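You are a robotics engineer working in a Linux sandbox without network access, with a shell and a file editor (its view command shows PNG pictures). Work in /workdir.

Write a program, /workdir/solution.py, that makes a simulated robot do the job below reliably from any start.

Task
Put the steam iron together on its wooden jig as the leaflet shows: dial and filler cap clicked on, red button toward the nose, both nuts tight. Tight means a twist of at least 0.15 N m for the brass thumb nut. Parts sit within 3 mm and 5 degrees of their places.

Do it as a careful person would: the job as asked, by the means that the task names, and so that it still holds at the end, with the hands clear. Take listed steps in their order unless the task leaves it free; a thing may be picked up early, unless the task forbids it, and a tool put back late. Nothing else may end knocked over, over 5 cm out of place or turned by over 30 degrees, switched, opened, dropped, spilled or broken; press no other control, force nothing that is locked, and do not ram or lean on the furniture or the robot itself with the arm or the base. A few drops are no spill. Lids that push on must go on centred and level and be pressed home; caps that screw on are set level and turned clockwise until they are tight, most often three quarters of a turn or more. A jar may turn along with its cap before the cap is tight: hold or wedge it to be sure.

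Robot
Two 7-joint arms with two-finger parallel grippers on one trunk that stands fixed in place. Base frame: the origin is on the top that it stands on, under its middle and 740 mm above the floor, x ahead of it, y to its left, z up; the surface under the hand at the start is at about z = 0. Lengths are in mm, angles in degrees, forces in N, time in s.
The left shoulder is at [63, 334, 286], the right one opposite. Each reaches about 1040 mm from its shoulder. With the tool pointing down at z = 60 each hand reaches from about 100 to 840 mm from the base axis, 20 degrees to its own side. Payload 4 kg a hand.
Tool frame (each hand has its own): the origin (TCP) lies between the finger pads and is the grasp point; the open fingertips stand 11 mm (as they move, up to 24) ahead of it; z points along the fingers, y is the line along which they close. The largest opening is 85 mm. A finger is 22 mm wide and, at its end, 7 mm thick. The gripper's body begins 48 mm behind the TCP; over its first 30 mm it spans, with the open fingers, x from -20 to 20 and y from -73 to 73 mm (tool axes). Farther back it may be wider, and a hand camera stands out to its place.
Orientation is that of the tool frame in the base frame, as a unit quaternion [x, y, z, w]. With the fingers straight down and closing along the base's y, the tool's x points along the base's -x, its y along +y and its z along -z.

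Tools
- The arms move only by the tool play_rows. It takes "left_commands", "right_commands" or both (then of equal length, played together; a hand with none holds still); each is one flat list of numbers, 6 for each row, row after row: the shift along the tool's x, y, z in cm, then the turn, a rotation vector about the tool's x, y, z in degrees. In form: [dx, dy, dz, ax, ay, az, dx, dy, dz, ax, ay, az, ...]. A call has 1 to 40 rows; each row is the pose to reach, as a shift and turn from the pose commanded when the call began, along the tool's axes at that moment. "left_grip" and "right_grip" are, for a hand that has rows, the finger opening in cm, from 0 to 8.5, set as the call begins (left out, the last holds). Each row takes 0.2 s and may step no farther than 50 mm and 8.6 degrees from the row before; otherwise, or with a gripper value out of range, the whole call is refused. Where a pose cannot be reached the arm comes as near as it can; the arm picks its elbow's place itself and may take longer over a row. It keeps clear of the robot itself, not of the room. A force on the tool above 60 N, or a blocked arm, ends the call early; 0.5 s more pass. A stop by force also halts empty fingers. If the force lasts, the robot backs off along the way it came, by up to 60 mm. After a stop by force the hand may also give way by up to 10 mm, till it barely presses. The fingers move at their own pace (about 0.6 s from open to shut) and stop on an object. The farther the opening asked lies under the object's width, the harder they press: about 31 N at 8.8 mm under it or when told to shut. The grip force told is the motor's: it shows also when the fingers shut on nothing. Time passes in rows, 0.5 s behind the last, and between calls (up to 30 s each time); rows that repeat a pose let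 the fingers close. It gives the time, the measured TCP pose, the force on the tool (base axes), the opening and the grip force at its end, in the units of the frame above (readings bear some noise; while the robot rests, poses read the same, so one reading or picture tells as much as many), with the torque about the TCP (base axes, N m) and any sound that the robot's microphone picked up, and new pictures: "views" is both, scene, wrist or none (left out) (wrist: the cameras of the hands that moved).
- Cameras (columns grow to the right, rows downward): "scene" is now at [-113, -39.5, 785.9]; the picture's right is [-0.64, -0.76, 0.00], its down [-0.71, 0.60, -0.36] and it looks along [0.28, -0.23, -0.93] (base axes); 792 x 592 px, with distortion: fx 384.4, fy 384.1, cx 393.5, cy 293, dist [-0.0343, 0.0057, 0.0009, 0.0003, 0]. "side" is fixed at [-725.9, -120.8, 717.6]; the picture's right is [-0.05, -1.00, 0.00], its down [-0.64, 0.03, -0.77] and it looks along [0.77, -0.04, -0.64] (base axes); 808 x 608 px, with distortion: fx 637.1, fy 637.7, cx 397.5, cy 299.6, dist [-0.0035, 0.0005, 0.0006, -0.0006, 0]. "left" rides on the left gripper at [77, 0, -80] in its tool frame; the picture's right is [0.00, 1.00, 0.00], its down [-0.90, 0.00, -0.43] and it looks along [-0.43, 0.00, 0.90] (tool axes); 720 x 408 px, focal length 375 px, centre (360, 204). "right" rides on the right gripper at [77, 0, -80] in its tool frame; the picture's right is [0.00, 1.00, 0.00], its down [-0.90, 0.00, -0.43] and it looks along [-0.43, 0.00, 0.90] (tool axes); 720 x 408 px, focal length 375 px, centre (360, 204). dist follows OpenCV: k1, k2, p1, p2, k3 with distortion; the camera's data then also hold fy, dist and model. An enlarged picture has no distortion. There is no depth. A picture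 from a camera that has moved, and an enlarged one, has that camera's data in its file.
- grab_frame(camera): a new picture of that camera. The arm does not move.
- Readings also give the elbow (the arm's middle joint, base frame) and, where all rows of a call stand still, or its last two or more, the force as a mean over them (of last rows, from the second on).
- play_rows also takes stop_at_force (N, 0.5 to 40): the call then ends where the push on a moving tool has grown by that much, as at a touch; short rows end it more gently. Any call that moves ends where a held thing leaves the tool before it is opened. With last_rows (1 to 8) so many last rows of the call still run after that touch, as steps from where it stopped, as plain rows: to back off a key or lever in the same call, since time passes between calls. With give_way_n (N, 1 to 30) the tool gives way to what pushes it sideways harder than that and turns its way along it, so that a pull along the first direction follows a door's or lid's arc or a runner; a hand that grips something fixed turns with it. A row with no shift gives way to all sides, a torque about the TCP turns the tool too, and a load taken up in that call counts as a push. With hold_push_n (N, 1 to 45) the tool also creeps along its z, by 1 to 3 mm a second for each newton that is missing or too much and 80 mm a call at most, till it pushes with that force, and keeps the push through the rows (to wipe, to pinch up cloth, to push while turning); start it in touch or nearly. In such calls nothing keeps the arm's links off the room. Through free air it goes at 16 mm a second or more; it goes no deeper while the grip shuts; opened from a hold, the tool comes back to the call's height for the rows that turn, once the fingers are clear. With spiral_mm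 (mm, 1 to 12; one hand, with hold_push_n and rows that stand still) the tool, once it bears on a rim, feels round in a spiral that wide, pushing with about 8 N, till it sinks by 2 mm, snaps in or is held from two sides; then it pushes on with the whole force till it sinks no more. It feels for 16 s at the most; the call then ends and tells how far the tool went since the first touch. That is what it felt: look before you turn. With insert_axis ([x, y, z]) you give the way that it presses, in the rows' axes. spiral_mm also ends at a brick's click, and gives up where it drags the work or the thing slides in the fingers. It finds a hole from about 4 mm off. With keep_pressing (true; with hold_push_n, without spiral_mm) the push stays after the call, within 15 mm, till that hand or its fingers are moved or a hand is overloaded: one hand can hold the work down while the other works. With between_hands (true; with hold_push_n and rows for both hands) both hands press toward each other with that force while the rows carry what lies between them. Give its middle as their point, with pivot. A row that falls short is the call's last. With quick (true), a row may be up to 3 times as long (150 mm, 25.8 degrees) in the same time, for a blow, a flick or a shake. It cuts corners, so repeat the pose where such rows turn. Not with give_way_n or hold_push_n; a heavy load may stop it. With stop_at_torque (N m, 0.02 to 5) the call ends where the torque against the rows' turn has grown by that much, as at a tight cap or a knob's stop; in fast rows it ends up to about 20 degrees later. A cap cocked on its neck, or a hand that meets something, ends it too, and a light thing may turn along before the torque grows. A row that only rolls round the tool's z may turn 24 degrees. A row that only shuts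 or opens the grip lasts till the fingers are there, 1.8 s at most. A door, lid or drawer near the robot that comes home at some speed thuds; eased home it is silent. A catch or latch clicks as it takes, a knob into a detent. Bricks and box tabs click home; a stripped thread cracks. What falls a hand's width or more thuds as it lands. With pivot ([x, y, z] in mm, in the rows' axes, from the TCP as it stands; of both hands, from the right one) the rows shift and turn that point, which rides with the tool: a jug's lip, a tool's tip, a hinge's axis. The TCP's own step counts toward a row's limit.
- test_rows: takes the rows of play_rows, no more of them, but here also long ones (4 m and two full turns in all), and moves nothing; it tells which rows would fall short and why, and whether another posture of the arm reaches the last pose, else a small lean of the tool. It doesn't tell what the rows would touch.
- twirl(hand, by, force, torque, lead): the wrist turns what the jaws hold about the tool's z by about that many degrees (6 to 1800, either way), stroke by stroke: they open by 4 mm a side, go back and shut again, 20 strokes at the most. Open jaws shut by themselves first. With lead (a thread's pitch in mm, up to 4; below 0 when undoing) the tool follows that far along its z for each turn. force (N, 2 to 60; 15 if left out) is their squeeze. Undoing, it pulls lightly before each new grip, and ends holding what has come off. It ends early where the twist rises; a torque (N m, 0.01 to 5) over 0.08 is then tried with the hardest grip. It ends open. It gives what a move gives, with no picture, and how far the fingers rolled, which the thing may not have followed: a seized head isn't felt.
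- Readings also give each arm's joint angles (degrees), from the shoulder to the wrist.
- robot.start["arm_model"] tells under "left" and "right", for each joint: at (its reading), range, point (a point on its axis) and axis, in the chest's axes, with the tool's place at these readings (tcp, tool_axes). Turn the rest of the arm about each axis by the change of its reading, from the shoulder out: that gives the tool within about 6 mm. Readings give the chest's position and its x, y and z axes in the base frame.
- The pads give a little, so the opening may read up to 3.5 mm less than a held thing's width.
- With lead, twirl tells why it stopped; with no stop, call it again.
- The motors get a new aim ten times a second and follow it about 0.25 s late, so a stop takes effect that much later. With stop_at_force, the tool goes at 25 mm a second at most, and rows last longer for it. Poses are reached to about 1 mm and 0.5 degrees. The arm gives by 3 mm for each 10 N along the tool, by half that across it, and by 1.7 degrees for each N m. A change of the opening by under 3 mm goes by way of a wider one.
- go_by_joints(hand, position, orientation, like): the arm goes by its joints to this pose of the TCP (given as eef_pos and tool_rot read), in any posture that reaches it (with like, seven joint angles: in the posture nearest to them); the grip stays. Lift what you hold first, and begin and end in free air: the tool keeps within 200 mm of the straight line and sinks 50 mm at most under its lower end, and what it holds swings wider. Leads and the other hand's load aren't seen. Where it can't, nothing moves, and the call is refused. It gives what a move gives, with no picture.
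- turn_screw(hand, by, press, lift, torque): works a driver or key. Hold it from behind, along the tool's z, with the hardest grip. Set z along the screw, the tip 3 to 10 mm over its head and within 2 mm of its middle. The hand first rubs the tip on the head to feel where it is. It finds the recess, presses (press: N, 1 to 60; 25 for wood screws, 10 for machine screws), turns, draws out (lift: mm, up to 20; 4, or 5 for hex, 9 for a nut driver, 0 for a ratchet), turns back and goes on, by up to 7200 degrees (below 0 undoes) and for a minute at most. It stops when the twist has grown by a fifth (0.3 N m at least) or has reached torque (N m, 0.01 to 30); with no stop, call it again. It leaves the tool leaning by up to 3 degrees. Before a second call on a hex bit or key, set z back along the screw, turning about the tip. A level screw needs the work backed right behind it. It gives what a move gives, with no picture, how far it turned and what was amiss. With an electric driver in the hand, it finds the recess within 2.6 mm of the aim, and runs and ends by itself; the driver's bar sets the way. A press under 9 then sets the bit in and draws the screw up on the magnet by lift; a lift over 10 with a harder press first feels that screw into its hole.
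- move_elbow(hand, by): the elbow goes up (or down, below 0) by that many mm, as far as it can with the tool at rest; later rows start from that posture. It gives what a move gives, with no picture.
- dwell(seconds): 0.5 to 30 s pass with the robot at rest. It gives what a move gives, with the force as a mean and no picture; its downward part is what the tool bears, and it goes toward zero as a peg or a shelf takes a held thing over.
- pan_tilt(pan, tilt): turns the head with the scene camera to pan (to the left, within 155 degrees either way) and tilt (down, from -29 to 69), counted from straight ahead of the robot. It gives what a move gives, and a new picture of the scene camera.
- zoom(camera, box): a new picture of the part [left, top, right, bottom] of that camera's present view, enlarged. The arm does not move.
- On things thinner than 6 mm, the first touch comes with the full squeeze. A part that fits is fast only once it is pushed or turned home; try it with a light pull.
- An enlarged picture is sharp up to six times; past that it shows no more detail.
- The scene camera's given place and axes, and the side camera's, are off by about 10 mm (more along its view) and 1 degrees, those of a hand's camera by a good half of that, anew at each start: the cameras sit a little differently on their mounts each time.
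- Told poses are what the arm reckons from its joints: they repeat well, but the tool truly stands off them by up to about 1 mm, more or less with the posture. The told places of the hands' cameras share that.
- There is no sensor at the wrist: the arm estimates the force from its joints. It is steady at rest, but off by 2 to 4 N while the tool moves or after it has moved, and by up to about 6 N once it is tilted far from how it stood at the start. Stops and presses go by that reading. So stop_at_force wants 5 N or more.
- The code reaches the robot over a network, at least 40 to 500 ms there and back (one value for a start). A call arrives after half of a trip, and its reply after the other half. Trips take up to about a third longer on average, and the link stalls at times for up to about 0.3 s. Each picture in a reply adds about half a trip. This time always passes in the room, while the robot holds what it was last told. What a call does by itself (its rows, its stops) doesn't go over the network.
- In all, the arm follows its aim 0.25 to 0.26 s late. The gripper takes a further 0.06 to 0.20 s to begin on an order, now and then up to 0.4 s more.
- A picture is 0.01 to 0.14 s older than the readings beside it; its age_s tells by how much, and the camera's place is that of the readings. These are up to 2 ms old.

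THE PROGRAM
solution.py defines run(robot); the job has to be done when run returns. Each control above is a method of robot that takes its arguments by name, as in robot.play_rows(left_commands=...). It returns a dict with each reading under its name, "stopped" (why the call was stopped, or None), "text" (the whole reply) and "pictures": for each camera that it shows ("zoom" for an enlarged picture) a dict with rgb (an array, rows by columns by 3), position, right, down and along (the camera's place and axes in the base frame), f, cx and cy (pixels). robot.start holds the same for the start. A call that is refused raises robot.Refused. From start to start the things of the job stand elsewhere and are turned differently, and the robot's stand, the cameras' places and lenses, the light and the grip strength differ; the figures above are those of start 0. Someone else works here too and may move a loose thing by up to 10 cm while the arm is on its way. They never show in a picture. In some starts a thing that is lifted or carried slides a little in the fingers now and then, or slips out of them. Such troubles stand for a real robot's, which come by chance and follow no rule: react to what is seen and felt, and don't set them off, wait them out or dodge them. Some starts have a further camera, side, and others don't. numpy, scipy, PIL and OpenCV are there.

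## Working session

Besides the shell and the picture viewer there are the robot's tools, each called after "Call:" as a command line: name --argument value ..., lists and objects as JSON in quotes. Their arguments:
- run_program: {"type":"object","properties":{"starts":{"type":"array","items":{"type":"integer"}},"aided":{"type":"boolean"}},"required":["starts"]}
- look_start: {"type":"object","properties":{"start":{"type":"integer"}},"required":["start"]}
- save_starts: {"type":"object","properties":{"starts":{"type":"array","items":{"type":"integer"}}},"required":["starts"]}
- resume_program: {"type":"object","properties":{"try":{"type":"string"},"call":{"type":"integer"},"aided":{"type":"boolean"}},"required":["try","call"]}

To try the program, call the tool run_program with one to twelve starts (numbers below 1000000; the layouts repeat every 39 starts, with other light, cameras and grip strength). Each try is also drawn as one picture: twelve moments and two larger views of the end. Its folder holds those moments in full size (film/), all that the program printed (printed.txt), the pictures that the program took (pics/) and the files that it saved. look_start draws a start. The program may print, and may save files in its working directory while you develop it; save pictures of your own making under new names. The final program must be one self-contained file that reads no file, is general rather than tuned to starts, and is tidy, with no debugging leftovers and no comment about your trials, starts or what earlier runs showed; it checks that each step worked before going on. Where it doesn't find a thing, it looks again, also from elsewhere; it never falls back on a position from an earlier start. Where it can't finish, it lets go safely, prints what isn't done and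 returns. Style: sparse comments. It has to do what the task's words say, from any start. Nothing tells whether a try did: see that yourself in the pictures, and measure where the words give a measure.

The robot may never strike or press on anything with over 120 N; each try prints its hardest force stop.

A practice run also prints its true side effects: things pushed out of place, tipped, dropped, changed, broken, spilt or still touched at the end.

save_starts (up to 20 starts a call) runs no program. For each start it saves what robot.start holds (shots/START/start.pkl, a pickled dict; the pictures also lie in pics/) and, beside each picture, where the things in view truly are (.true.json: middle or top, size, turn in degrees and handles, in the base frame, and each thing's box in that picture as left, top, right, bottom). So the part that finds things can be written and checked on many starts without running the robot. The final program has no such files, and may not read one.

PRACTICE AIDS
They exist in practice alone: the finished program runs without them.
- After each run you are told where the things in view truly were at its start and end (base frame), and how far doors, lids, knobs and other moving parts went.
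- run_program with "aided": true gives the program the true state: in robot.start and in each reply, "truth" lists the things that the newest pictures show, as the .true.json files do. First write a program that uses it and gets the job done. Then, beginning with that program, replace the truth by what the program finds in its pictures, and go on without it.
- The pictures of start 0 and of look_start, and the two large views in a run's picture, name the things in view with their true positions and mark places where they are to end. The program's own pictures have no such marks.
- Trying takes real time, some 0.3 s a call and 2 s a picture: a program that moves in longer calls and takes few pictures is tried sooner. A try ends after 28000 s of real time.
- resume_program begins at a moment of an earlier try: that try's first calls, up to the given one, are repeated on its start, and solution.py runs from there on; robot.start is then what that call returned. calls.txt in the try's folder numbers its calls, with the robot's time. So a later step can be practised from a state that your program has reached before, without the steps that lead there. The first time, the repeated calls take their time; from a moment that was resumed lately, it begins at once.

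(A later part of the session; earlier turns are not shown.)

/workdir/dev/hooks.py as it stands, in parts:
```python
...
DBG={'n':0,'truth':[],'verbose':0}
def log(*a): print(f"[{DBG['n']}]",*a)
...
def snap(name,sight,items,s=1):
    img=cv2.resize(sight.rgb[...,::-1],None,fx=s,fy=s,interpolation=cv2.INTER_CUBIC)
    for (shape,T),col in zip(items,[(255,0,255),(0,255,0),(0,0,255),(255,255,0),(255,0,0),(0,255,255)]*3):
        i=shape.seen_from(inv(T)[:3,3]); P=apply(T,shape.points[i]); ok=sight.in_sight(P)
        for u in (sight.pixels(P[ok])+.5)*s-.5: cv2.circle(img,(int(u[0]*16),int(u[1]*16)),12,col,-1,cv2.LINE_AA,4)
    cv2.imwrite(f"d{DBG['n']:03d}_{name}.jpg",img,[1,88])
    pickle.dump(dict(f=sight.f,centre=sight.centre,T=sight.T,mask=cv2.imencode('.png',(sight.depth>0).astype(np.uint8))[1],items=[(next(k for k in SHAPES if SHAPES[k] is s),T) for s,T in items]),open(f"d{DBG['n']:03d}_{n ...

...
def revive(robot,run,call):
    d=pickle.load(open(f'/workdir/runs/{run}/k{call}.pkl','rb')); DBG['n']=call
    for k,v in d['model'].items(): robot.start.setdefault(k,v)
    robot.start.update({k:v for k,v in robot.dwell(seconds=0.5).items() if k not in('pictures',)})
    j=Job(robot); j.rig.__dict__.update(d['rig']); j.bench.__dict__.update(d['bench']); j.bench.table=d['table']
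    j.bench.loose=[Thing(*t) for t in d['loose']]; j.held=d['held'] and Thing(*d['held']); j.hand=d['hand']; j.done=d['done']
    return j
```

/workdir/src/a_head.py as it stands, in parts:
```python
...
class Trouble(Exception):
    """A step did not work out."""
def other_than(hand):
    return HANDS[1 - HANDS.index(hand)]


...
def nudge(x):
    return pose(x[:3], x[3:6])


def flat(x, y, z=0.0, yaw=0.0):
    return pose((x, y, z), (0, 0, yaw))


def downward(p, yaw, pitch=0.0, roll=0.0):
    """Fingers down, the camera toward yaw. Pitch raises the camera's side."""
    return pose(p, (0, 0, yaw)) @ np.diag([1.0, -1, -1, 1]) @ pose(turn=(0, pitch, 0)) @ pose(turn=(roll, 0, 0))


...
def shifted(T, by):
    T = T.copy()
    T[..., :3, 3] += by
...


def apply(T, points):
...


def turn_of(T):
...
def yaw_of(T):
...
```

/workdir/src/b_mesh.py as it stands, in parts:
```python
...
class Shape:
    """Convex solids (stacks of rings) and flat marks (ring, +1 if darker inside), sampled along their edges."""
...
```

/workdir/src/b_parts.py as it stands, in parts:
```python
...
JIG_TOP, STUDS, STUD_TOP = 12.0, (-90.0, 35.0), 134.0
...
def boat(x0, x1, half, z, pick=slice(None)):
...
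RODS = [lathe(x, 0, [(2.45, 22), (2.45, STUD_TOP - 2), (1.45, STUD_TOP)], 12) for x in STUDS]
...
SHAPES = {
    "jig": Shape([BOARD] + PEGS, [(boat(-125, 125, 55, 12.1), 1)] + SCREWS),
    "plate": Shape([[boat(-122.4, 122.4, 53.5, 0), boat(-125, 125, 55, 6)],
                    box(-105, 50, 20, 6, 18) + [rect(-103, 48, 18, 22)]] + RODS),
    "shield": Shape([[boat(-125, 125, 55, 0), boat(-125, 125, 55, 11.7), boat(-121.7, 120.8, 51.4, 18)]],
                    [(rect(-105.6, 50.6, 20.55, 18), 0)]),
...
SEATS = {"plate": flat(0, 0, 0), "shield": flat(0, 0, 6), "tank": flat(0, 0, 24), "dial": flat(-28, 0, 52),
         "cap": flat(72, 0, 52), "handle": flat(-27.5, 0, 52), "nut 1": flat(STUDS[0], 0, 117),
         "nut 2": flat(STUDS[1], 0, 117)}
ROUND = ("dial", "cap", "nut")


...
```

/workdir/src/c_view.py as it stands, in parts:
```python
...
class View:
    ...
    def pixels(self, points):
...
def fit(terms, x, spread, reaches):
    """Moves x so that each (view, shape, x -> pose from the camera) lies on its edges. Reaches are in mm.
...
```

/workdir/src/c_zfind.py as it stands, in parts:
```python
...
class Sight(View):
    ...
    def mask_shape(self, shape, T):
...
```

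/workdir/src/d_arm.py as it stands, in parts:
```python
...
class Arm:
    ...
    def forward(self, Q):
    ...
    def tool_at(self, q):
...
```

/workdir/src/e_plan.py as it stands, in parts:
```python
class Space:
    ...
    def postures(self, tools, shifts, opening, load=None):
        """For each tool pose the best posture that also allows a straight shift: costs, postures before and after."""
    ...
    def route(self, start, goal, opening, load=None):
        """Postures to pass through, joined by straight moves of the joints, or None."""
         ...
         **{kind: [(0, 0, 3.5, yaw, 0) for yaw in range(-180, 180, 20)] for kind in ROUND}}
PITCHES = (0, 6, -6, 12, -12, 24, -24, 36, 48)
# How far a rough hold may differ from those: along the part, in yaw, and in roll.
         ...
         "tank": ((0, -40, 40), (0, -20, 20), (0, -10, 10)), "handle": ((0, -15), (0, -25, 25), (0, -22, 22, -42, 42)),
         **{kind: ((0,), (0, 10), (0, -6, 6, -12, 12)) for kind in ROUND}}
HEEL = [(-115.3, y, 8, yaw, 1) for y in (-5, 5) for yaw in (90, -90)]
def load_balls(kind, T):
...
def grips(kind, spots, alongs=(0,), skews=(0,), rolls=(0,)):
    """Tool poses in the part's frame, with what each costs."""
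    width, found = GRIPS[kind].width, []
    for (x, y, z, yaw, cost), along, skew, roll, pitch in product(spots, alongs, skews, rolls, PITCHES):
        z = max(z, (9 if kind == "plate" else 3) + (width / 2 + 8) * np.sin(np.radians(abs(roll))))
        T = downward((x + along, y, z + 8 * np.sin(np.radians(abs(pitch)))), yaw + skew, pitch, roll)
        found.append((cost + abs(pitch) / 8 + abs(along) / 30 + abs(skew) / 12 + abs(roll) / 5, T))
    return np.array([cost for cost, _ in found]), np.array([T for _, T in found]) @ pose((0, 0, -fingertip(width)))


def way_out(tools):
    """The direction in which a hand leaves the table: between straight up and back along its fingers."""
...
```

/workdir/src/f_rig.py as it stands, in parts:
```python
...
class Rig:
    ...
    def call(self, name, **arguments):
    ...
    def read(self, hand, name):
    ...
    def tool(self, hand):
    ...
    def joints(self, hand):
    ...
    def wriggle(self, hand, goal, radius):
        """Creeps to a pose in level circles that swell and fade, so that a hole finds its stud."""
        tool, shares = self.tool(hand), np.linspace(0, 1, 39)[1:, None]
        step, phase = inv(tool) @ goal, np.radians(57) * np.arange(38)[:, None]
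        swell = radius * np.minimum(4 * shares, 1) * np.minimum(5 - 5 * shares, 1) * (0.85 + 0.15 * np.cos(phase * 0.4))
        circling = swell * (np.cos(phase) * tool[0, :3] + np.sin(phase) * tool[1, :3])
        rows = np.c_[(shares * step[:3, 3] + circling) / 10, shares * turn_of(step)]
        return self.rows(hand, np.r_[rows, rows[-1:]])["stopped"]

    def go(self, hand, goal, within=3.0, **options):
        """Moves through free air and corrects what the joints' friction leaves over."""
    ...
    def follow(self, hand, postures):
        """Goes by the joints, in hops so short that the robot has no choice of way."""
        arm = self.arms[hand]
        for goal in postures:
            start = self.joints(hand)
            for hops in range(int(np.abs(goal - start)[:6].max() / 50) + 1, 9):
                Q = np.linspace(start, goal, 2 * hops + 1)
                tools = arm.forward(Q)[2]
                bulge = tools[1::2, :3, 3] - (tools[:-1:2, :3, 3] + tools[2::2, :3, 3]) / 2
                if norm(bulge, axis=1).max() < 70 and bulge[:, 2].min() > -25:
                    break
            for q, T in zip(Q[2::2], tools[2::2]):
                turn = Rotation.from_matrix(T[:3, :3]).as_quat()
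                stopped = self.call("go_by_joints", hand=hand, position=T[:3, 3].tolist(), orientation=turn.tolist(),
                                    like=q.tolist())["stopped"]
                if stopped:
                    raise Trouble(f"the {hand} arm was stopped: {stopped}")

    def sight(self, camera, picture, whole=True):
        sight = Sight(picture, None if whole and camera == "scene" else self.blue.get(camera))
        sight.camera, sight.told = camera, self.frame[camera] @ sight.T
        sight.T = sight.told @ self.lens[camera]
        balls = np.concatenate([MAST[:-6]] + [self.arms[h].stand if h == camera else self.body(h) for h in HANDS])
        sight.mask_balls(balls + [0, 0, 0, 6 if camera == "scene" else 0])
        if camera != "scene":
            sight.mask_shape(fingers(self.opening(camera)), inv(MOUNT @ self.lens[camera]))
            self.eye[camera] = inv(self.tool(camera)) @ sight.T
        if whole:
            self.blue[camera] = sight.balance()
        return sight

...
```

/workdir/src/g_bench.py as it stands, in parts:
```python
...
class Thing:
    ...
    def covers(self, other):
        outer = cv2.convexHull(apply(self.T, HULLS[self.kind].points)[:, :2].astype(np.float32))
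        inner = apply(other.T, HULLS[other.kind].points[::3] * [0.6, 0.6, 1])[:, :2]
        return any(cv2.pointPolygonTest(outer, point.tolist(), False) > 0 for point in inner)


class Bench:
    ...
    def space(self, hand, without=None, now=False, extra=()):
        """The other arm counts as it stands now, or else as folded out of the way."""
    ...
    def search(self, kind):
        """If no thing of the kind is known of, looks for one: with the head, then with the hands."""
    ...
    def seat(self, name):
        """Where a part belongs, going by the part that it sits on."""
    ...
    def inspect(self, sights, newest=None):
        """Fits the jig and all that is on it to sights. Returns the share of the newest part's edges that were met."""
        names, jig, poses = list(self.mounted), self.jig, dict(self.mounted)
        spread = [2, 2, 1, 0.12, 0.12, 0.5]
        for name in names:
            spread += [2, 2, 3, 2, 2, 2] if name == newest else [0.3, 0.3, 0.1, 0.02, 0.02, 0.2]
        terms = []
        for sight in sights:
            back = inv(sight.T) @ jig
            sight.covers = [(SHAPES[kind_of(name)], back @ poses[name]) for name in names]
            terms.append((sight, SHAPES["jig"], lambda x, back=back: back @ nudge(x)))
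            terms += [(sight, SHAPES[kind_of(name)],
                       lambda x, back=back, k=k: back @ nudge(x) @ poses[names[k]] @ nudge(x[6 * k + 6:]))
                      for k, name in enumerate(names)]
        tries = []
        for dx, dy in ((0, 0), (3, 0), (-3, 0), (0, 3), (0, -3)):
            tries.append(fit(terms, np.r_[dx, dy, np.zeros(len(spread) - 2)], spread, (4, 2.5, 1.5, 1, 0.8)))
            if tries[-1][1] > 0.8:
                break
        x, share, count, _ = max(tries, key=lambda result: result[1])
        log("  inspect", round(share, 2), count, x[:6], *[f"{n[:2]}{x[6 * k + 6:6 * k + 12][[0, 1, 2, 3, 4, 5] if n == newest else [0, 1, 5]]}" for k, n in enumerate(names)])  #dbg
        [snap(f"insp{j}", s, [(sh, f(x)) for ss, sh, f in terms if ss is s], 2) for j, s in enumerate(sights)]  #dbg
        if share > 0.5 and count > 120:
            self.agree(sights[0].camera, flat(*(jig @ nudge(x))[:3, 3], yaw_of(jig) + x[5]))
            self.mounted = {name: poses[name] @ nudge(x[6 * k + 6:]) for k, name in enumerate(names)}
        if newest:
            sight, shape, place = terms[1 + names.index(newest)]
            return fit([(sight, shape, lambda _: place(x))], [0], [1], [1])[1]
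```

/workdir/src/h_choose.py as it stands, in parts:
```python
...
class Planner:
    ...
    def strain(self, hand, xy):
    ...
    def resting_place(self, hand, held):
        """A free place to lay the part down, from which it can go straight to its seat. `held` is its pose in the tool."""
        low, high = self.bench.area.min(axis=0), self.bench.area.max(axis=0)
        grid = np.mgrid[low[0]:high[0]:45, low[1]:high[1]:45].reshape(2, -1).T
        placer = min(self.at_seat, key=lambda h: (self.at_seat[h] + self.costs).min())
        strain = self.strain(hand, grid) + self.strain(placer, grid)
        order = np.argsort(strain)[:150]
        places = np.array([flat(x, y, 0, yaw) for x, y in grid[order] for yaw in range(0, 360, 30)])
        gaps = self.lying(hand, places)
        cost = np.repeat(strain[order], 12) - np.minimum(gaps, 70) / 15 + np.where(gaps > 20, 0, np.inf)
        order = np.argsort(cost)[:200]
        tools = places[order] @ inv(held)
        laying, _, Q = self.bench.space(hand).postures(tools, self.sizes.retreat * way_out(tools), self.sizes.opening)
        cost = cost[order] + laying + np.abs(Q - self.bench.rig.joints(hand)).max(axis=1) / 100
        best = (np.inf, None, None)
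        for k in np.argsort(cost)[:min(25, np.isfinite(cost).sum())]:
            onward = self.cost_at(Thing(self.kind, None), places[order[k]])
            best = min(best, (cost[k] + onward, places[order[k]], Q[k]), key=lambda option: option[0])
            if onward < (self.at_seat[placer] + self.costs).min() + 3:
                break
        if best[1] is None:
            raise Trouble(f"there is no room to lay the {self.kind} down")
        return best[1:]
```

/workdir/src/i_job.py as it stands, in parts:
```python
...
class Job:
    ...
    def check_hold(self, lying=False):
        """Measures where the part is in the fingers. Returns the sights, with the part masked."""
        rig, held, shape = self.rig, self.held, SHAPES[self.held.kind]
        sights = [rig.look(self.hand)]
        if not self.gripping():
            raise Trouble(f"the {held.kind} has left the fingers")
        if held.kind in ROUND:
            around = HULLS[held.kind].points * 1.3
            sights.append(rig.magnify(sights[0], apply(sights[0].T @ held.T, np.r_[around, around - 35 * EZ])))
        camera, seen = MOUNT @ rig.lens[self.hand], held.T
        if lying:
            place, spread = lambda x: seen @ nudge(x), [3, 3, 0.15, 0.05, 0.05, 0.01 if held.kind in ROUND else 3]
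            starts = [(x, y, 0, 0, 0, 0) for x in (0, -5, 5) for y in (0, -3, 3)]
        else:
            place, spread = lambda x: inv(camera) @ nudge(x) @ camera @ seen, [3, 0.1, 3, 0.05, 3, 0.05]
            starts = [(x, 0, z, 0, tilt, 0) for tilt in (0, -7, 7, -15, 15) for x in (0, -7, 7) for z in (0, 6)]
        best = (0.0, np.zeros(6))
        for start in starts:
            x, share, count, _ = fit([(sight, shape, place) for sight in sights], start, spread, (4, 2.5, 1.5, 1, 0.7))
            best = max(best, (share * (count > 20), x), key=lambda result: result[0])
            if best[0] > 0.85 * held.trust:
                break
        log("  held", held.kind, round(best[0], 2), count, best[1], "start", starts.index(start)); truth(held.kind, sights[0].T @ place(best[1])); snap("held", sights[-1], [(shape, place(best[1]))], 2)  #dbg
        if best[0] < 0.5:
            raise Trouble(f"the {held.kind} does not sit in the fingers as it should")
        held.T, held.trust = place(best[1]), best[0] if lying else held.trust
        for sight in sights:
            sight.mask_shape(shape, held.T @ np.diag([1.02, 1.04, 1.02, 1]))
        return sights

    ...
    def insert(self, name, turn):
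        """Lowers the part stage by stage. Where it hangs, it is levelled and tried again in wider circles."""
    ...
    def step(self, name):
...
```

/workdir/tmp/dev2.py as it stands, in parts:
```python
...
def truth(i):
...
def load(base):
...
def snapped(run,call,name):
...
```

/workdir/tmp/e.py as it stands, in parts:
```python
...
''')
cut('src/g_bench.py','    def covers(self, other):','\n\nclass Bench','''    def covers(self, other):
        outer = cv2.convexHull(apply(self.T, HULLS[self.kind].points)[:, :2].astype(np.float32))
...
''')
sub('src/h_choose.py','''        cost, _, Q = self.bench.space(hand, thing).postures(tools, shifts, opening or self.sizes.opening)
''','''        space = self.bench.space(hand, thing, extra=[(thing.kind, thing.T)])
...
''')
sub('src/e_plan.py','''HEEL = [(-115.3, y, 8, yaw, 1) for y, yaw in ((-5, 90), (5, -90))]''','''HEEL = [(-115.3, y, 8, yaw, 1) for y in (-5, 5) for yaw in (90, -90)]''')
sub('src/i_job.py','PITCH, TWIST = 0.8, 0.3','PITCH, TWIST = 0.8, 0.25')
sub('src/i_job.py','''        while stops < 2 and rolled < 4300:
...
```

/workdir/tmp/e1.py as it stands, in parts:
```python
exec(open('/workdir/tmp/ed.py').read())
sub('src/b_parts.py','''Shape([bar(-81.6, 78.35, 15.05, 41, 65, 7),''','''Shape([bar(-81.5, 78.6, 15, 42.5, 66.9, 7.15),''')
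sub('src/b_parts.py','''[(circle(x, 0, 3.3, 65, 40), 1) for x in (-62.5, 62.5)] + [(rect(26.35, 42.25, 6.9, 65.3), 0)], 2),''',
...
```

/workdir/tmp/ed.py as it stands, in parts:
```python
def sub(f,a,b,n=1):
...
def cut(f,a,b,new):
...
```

View /workdir/tmp/v.png

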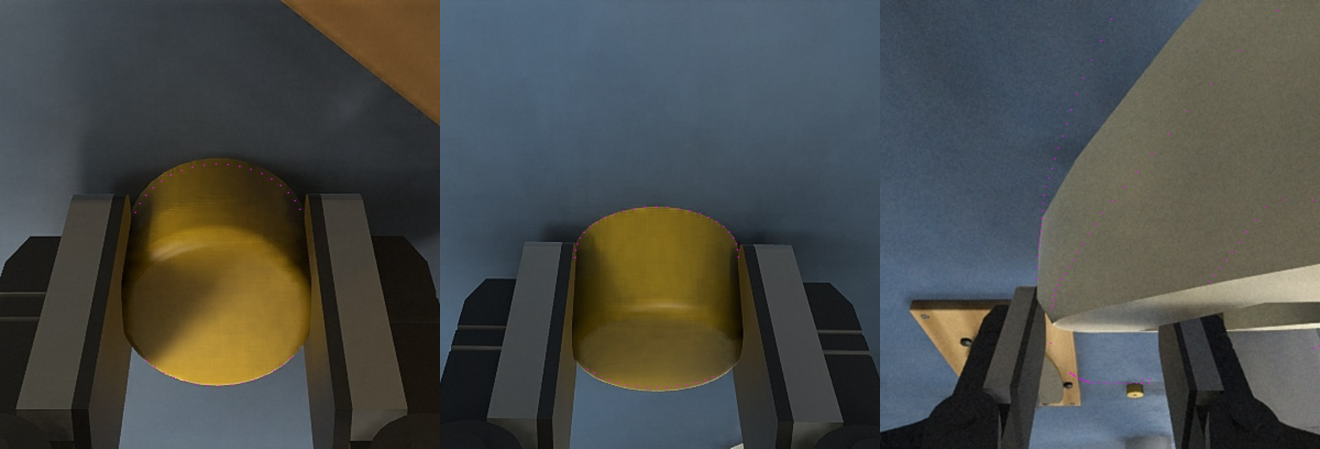

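```bash
cd /workdir && cat > tmp/e2.py <<'E'
exec(open('/workdir/tmp/ed.py').read())
# studs
sub('src/b_parts.py','''    "shield": Shape([[boat(-125, 125, 55, 0), boat(-125, 125, 55, 11.7)''','''    "studs": Shape(RODS, (), 1),
    "shield": Shape([[boat(-125, 125, 55, 0), boat(-125, 125, 55, 11.7)''')
sub('src/b_parts.py','''ROUND = ("dial", "cap", "nut")''','''ROUND = ("dial", "cap", "nut")
THREADED = {"tank": 28.0, "handle": 66.8}  # the heights of the rims of their holes''')
sub('src/g_bench.py','''        names, jig, poses = list(self.mounted), self.jig, dict(self.mounted)
''','''        jig, poses = self.jig, dict(self.mounted)
        threaded = [name for name in THREADED if name in poses and name != newest]
        names = [name for name in poses if not (threaded and name == "plate")]
''')
sub('src/g_bench.py','''            self.mounted = {name: poses[name] @ nudge(x[6 * k + 6:]) for k, name in enumerate(names)}
''','''            self.mounted.update({name: poses[name] @ nudge(x[6 * k + 6:]) for k, name in enumerate(names)})
            if threaded:
                self.find_studs(sights, jig @ nudge(x), threaded[-1])
''')
sub('src/g_bench.py','''            return fit([(sight, shape, lambda _: place(x))], [0], [1], [1])[1]
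''','''            return fit([(sight, shape, lambda _: place(x))], [0], [1], [1])[1]

    def find_studs(self, sights, jig, name):
        """Once the plate is covered, its studs are sought within the play of the holes that they stand in."""
        rims = self.mounted[name] @ flat(-SEATS[name][0, 3], 0, THREADED[name])
        middle = flat(*rims[:2, 3], self.mounted["plate"][2, 3], yaw_of(rims))

        def plate(x):
            slope = (x[2] - x[1]) / (STUDS[1] - STUDS[0])
            return middle @ flat(x[0], x[1] - slope * STUDS[0], 0, np.degrees(slope))

        terms = [(s, SHAPES["studs"], lambda x, s=s: inv(s.T) @ jig @ plate(x)) for s in sights]
        tries = [fit(terms, (dx, dy, dy), [0.4] * 3, (0.6, 0.4)) for dx, dy in product((0, -0.6, 0.6), repeat=2)]
        x, share, count, error = max(tries, key=lambda result: result[1] - 0.05 * norm(result[0]))
        self.mounted["plate"] = plate(x.clip(-1, 1) * (error < 0.25) * (share > 0.5))
        log("  studs", round(share, 2), count, x, error)  #dbg
        [snap(f"stud{j}", s, [(sh, f(x))], 2) for j, (s, sh, f) in enumerate(terms)]  #dbg
''')
# covers
sub('src/g_bench.py','''        return any(cv2.pointPolygonTest(outer, point.tolist(), False) > 0 for point in inner)''',
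'''        return np.mean([cv2.pointPolygonTest(outer, point.tolist(), False) > 0 for point in inner]) > 0.25''')
# in-hand fit
cut('src/i_job.py','''        if lying:
            place, spread''','''        for sight in sights:
            sight.mask_shape(shape, held.T''','''        resting = lambda x: seen @ nudge(x), [3, 3, 0.15, 0.05, 0.05, 0.01 if held.kind in ROUND else 3]
        sliding = lambda x: inv(camera) @ nudge(x) @ camera @ seen, [3, 0.1, 3, 0.05, 3, 0.05]
        starts = [(*resting, (x, y, 0, 0, 0, 0)) for x in (0, -5, 5) for y in (0, -3, 3) if lying]
        starts += [(*sliding, (x, 0, z, 0, tilt, 0))
                   for tilt in (0, -7, 7, -15, 15, -23, 23, -32, 32) for x in (0, -7, 7) for z in (0, 6)]
        best = (0.0, seen)
        for k, (place, spread, start) in enumerate(starts):
            if lying and k == 9 and best[0] > 0.6:
                break
            x, share, count, _ = fit([(sight, shape, place) for sight in sights], start, spread, (4, 2.5, 1.5, 1, 0.7))
            best = max(best, (share * (count > 20) - 0.002 * k, place(x)), key=lambda result: result[0])
            if best[0] > 0.85 * held.trust:
                break
        log("  held", held.kind, round(best[0], 2), count, (inv(seen) @ best[1])[:3, 3], turn_of(inv(seen) @ best[1]), "tries", k); truth(held.kind, sights[0].T @ best[1]); snap("held", sights[-1], [(shape, best[1])], 2)  #dbg
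        if best[0] < 0.42:
            raise Trouble(f"the {held.kind} does not sit in the fingers as it should")
        held.T, held.trust = best[1], best[0] if lying else held.trust
''')
# wriggle
sub('src/f_rig.py','''        rows = np.c_[(shares * step[:3, 3] + circling) / 10, shares * turn_of(step)]
''','''        swaying = 0.7 * np.maximum(swell - 1.2, 0) * np.sin(phase * 0.63) * tool[2, :3]
        rows = np.c_[(shares * step[:3, 3] + circling) / 10, shares * turn_of(step) + swaying]
''')
# refused hops
cut('src/f_rig.py','''            for q, T in zip(Q[2::2], tools[2::2]):''','''    def sight(self''','''            for q in Q[2::2]:
                self.hop(hand, q)

    def hop(self, hand, q):
        """Where the robot finds no way by the joints, the same way is taken in short straight moves."""
        arm = self.arms[hand]
        T = arm.tool_at(q)
        try:
            stopped = self.call("go_by_joints", hand=hand, position=T[:3, 3].tolist(), like=q.tolist(),
                                orientation=Rotation.from_matrix(T[:3, :3]).as_quat().tolist())["stopped"]
        except Trouble:
            log("hop refused", hand, self.joints(hand), q, self.joints(other_than(hand)))  #dbg
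            for T in arm.forward(np.linspace(self.joints(hand), q, 5)[1:])[2]:
                self.go(hand, self.frame[hand] @ T, 6)
            return
        if stopped:
            raise Trouble(f"the {hand} arm was stopped: {stopped}")

''')
# resting place
sub('src/h_choose.py','''        strain = self.strain(hand, grid) + self.strain(placer, grid)
''','''        strain = self.strain(hand, grid) + self.strain(placer, grid) + norm(grid - self.bench.jig[:2, 3], axis=1) / 250
''')
sub('src/h_choose.py','''        laying, _, Q = self.bench.space(hand).postures(tools, self.sizes.retreat * way_out(tools), self.sizes.opening)
        cost = cost[order] + laying + np.abs(Q - self.bench.rig.joints(hand)).max(axis=1) / 100
''','''        space, q, load = self.bench.space(hand), self.bench.rig.joints(hand), load_balls(self.kind, held)
        laying, _, Q = space.postures(tools, self.sizes.retreat * way_out(tools), self.sizes.opening)
        cost = cost[order] + laying + np.abs(Q - q).max(axis=1) / 100
''')
sub('src/h_choose.py','''            best = min(best, (cost[k] + onward, places[order[k]], Q[k]), key=lambda option: option[0])
            if onward < (self.at_seat[placer] + self.costs).min() + 3:
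                break
''','''            if cost[k] + onward < best[0] and space.route(q, Q[k], self.sizes.width, load) is not None:
                best = cost[k] + onward, places[order[k]], Q[k]
                if onward < (self.at_seat[placer] + self.costs).min() + 3:
                    break
''')
# rough grips on round parts
sub('src/e_plan.py','''**{kind: ((0,), (0, 10), (0, -6, 6, -12, 12)) for kind in ROUND}}''','''**{kind: ((0,), (0, 5, 10, 15), (0, -4, 4, -8, 8)) for kind in ROUND}}''')
sub('src/e_plan.py','''PITCHES = (0, 6, -6, 12, -12, 24, -24, 36, 48)''','''PITCHES = (0, 6, -6, 12, -12, 24, -24, 30, 36, 42, 48)''')
cut('src/e_plan.py','''        z = max(z, (9 if kind''','''        found.append((cost''','''        slant, lean = np.sin(np.radians([abs(roll), pitch]))
        z = max(z, (9 if kind == "plate" else 2.5) + (width / 2 + 7) * slant)
        T = downward((x + along, y, z + 8 * abs(lean)), yaw + skew, pitch, roll)
        if kind in ROUND:
            T = shifted(T, 8 * lean * flat(0, 0, 0, yaw + skew)[:3, 0])
''')
E
python tmp/e2.py; python - <<'E'
exec(open('tmp/dev2.py').read())
T=downward((0,0,0),0,30); print(T[:3,2], T[:3,0])
a=Thing('handle',flat(743,53,0,-65)); b=Thing('jig',flat(610.5,-41,0,0)); print(a.covers(b),b.covers(a))
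E
python tmp/t9.py 19 15
```

```text
[ 0.5   0.   -0.87] [0.87 0.   0.5 ]
False False
19 pl:L2 sh:R4 ta:L2 di:tL6[13]>L2 ca:R3 ha:R2 nu:L1 nu:L2 12s
15 pl:L1 sh:lR17>R1 ta:R2 di:L1 ca:L5 ha:lR19>L1 nu:L1 nu:L1 8s
```

```bash
cd /workdir && cat >> tmp/dev2.py <<'E'
class Fake:
    class Refused(Exception): pass
    def __init__(s,i): s.start=start(i%39)
    def dwell(s,**k): return {}
def offline(run,call): return revive(Fake(int(run.split('start')[1])),run,call)
E
cat > tmp/st.py <<'E'
exec(open('/workdir/tmp/dev2.py').read())
os.makedirs('/workdir/tmp/o',exist_ok=True); os.chdir('/workdir/tmp/o'); ims=[]
for st in (33,1,4,5,27,20):
    run=f'014_start{st}'; L=open(f'/workdir/runs/{run}/log.txt').read()
    for nut in (1,2):
        m=re.search(r'KEEP step nut %d.*?\[(\d+)\] KEEP insert.*?\[(\d+)\]   inspect'%nut,L,re.S); k,c=int(m[1]),int(m[2])
        j=offline(run,k); S=[snapped(run,c,f'insp{i}')[0] for i in (0,1)]
        old=j.bench.seat(f'nut {nut}'); DBG['n']=0
        import io,contextlib
        with contextlib.redirect_stdout(io.StringIO()) as o: j.bench.inspect(S)
        print(st,nut,o.getvalue().split('\n')[1],(inv(old)@j.bench.seat(f'nut {nut}'))[:2,3])
        d=pickle.load(open('d000_stud1.pkl','rb')); u=(S[1].pixels(apply(d['items'][0][1],(STUDS[nut-1],0,125)))*2).astype(int)
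        im=cv2.copyMakeBorder(cv2.imread('d000_stud1.jpg'),150,150,150,150,0); ims.append(im[u[1]+20:u[1]+280,u[0]+50:u[0]+250])
cv2.imwrite('/workdir/tmp/v.png',np.vstack([np.hstack(ims[:6]),np.hstack(ims[6:])]))
E
python tmp/st.py
```

```text
33 1 [0]   studs 0.97 71 [-0.91 -0.02 -0.01] [0.11 0.06 0.4 ] [-0.56 -0.31]
33 2 [0]   studs 0.91 88 [-0.16  0.62  0.95] [0.11 0.4  0.06] [0.8  1.68]
1 1 [0]   studs 0.69 72 [ 0.44 -0.74 -0.6 ] [0.25 0.15 0.4 ] [ 0.69 -0.65]
1 2 [0]   studs 0.86 84 [-0.07 -0.3  -0.4 ] [0.05 0.22 0.18] [-1.39  0.46]
4 1 [0]   studs 0.7 87 [1.06 0.27 0.6 ] [0.08 0.07 0.4 ] [-0.04 -0.56]
4 2 [0]   studs 0.84 86 [0.92 0.6  0.79] [0.05 0.4  0.1 ] [-0.12 -1.7 ]
5 1 [0]   studs 0.93 59 [0.95 0.73 0.6 ] [0.13 0.05 0.4 ] [0.67 0.4 ]
5 2 [0]   studs 0.75 81 [0.17 0.78 0.22] [0.05 0.19 0.11] [-0.12 -0.44]
27 1 [0]   studs 0.51 79 [-0.01  0.47  0.6 ] [0.34 0.14 0.4 ] [-0.55  1.24]
27 2 [0]   studs 0.77 60 [ 0.82 -0.    0.02] [0.14 0.4  0.05] [0.96 1.69]
20 1 [0]   studs 0.76 142 [-0.23  0.23  0.34] [0.05 0.06 0.12] [0.67 0.1 ]
20 2 [0]   studs 0.8 86 [-1.17 -0.   -0.69] [0.08 0.4  0.06] [-0.36 -0.26]
```

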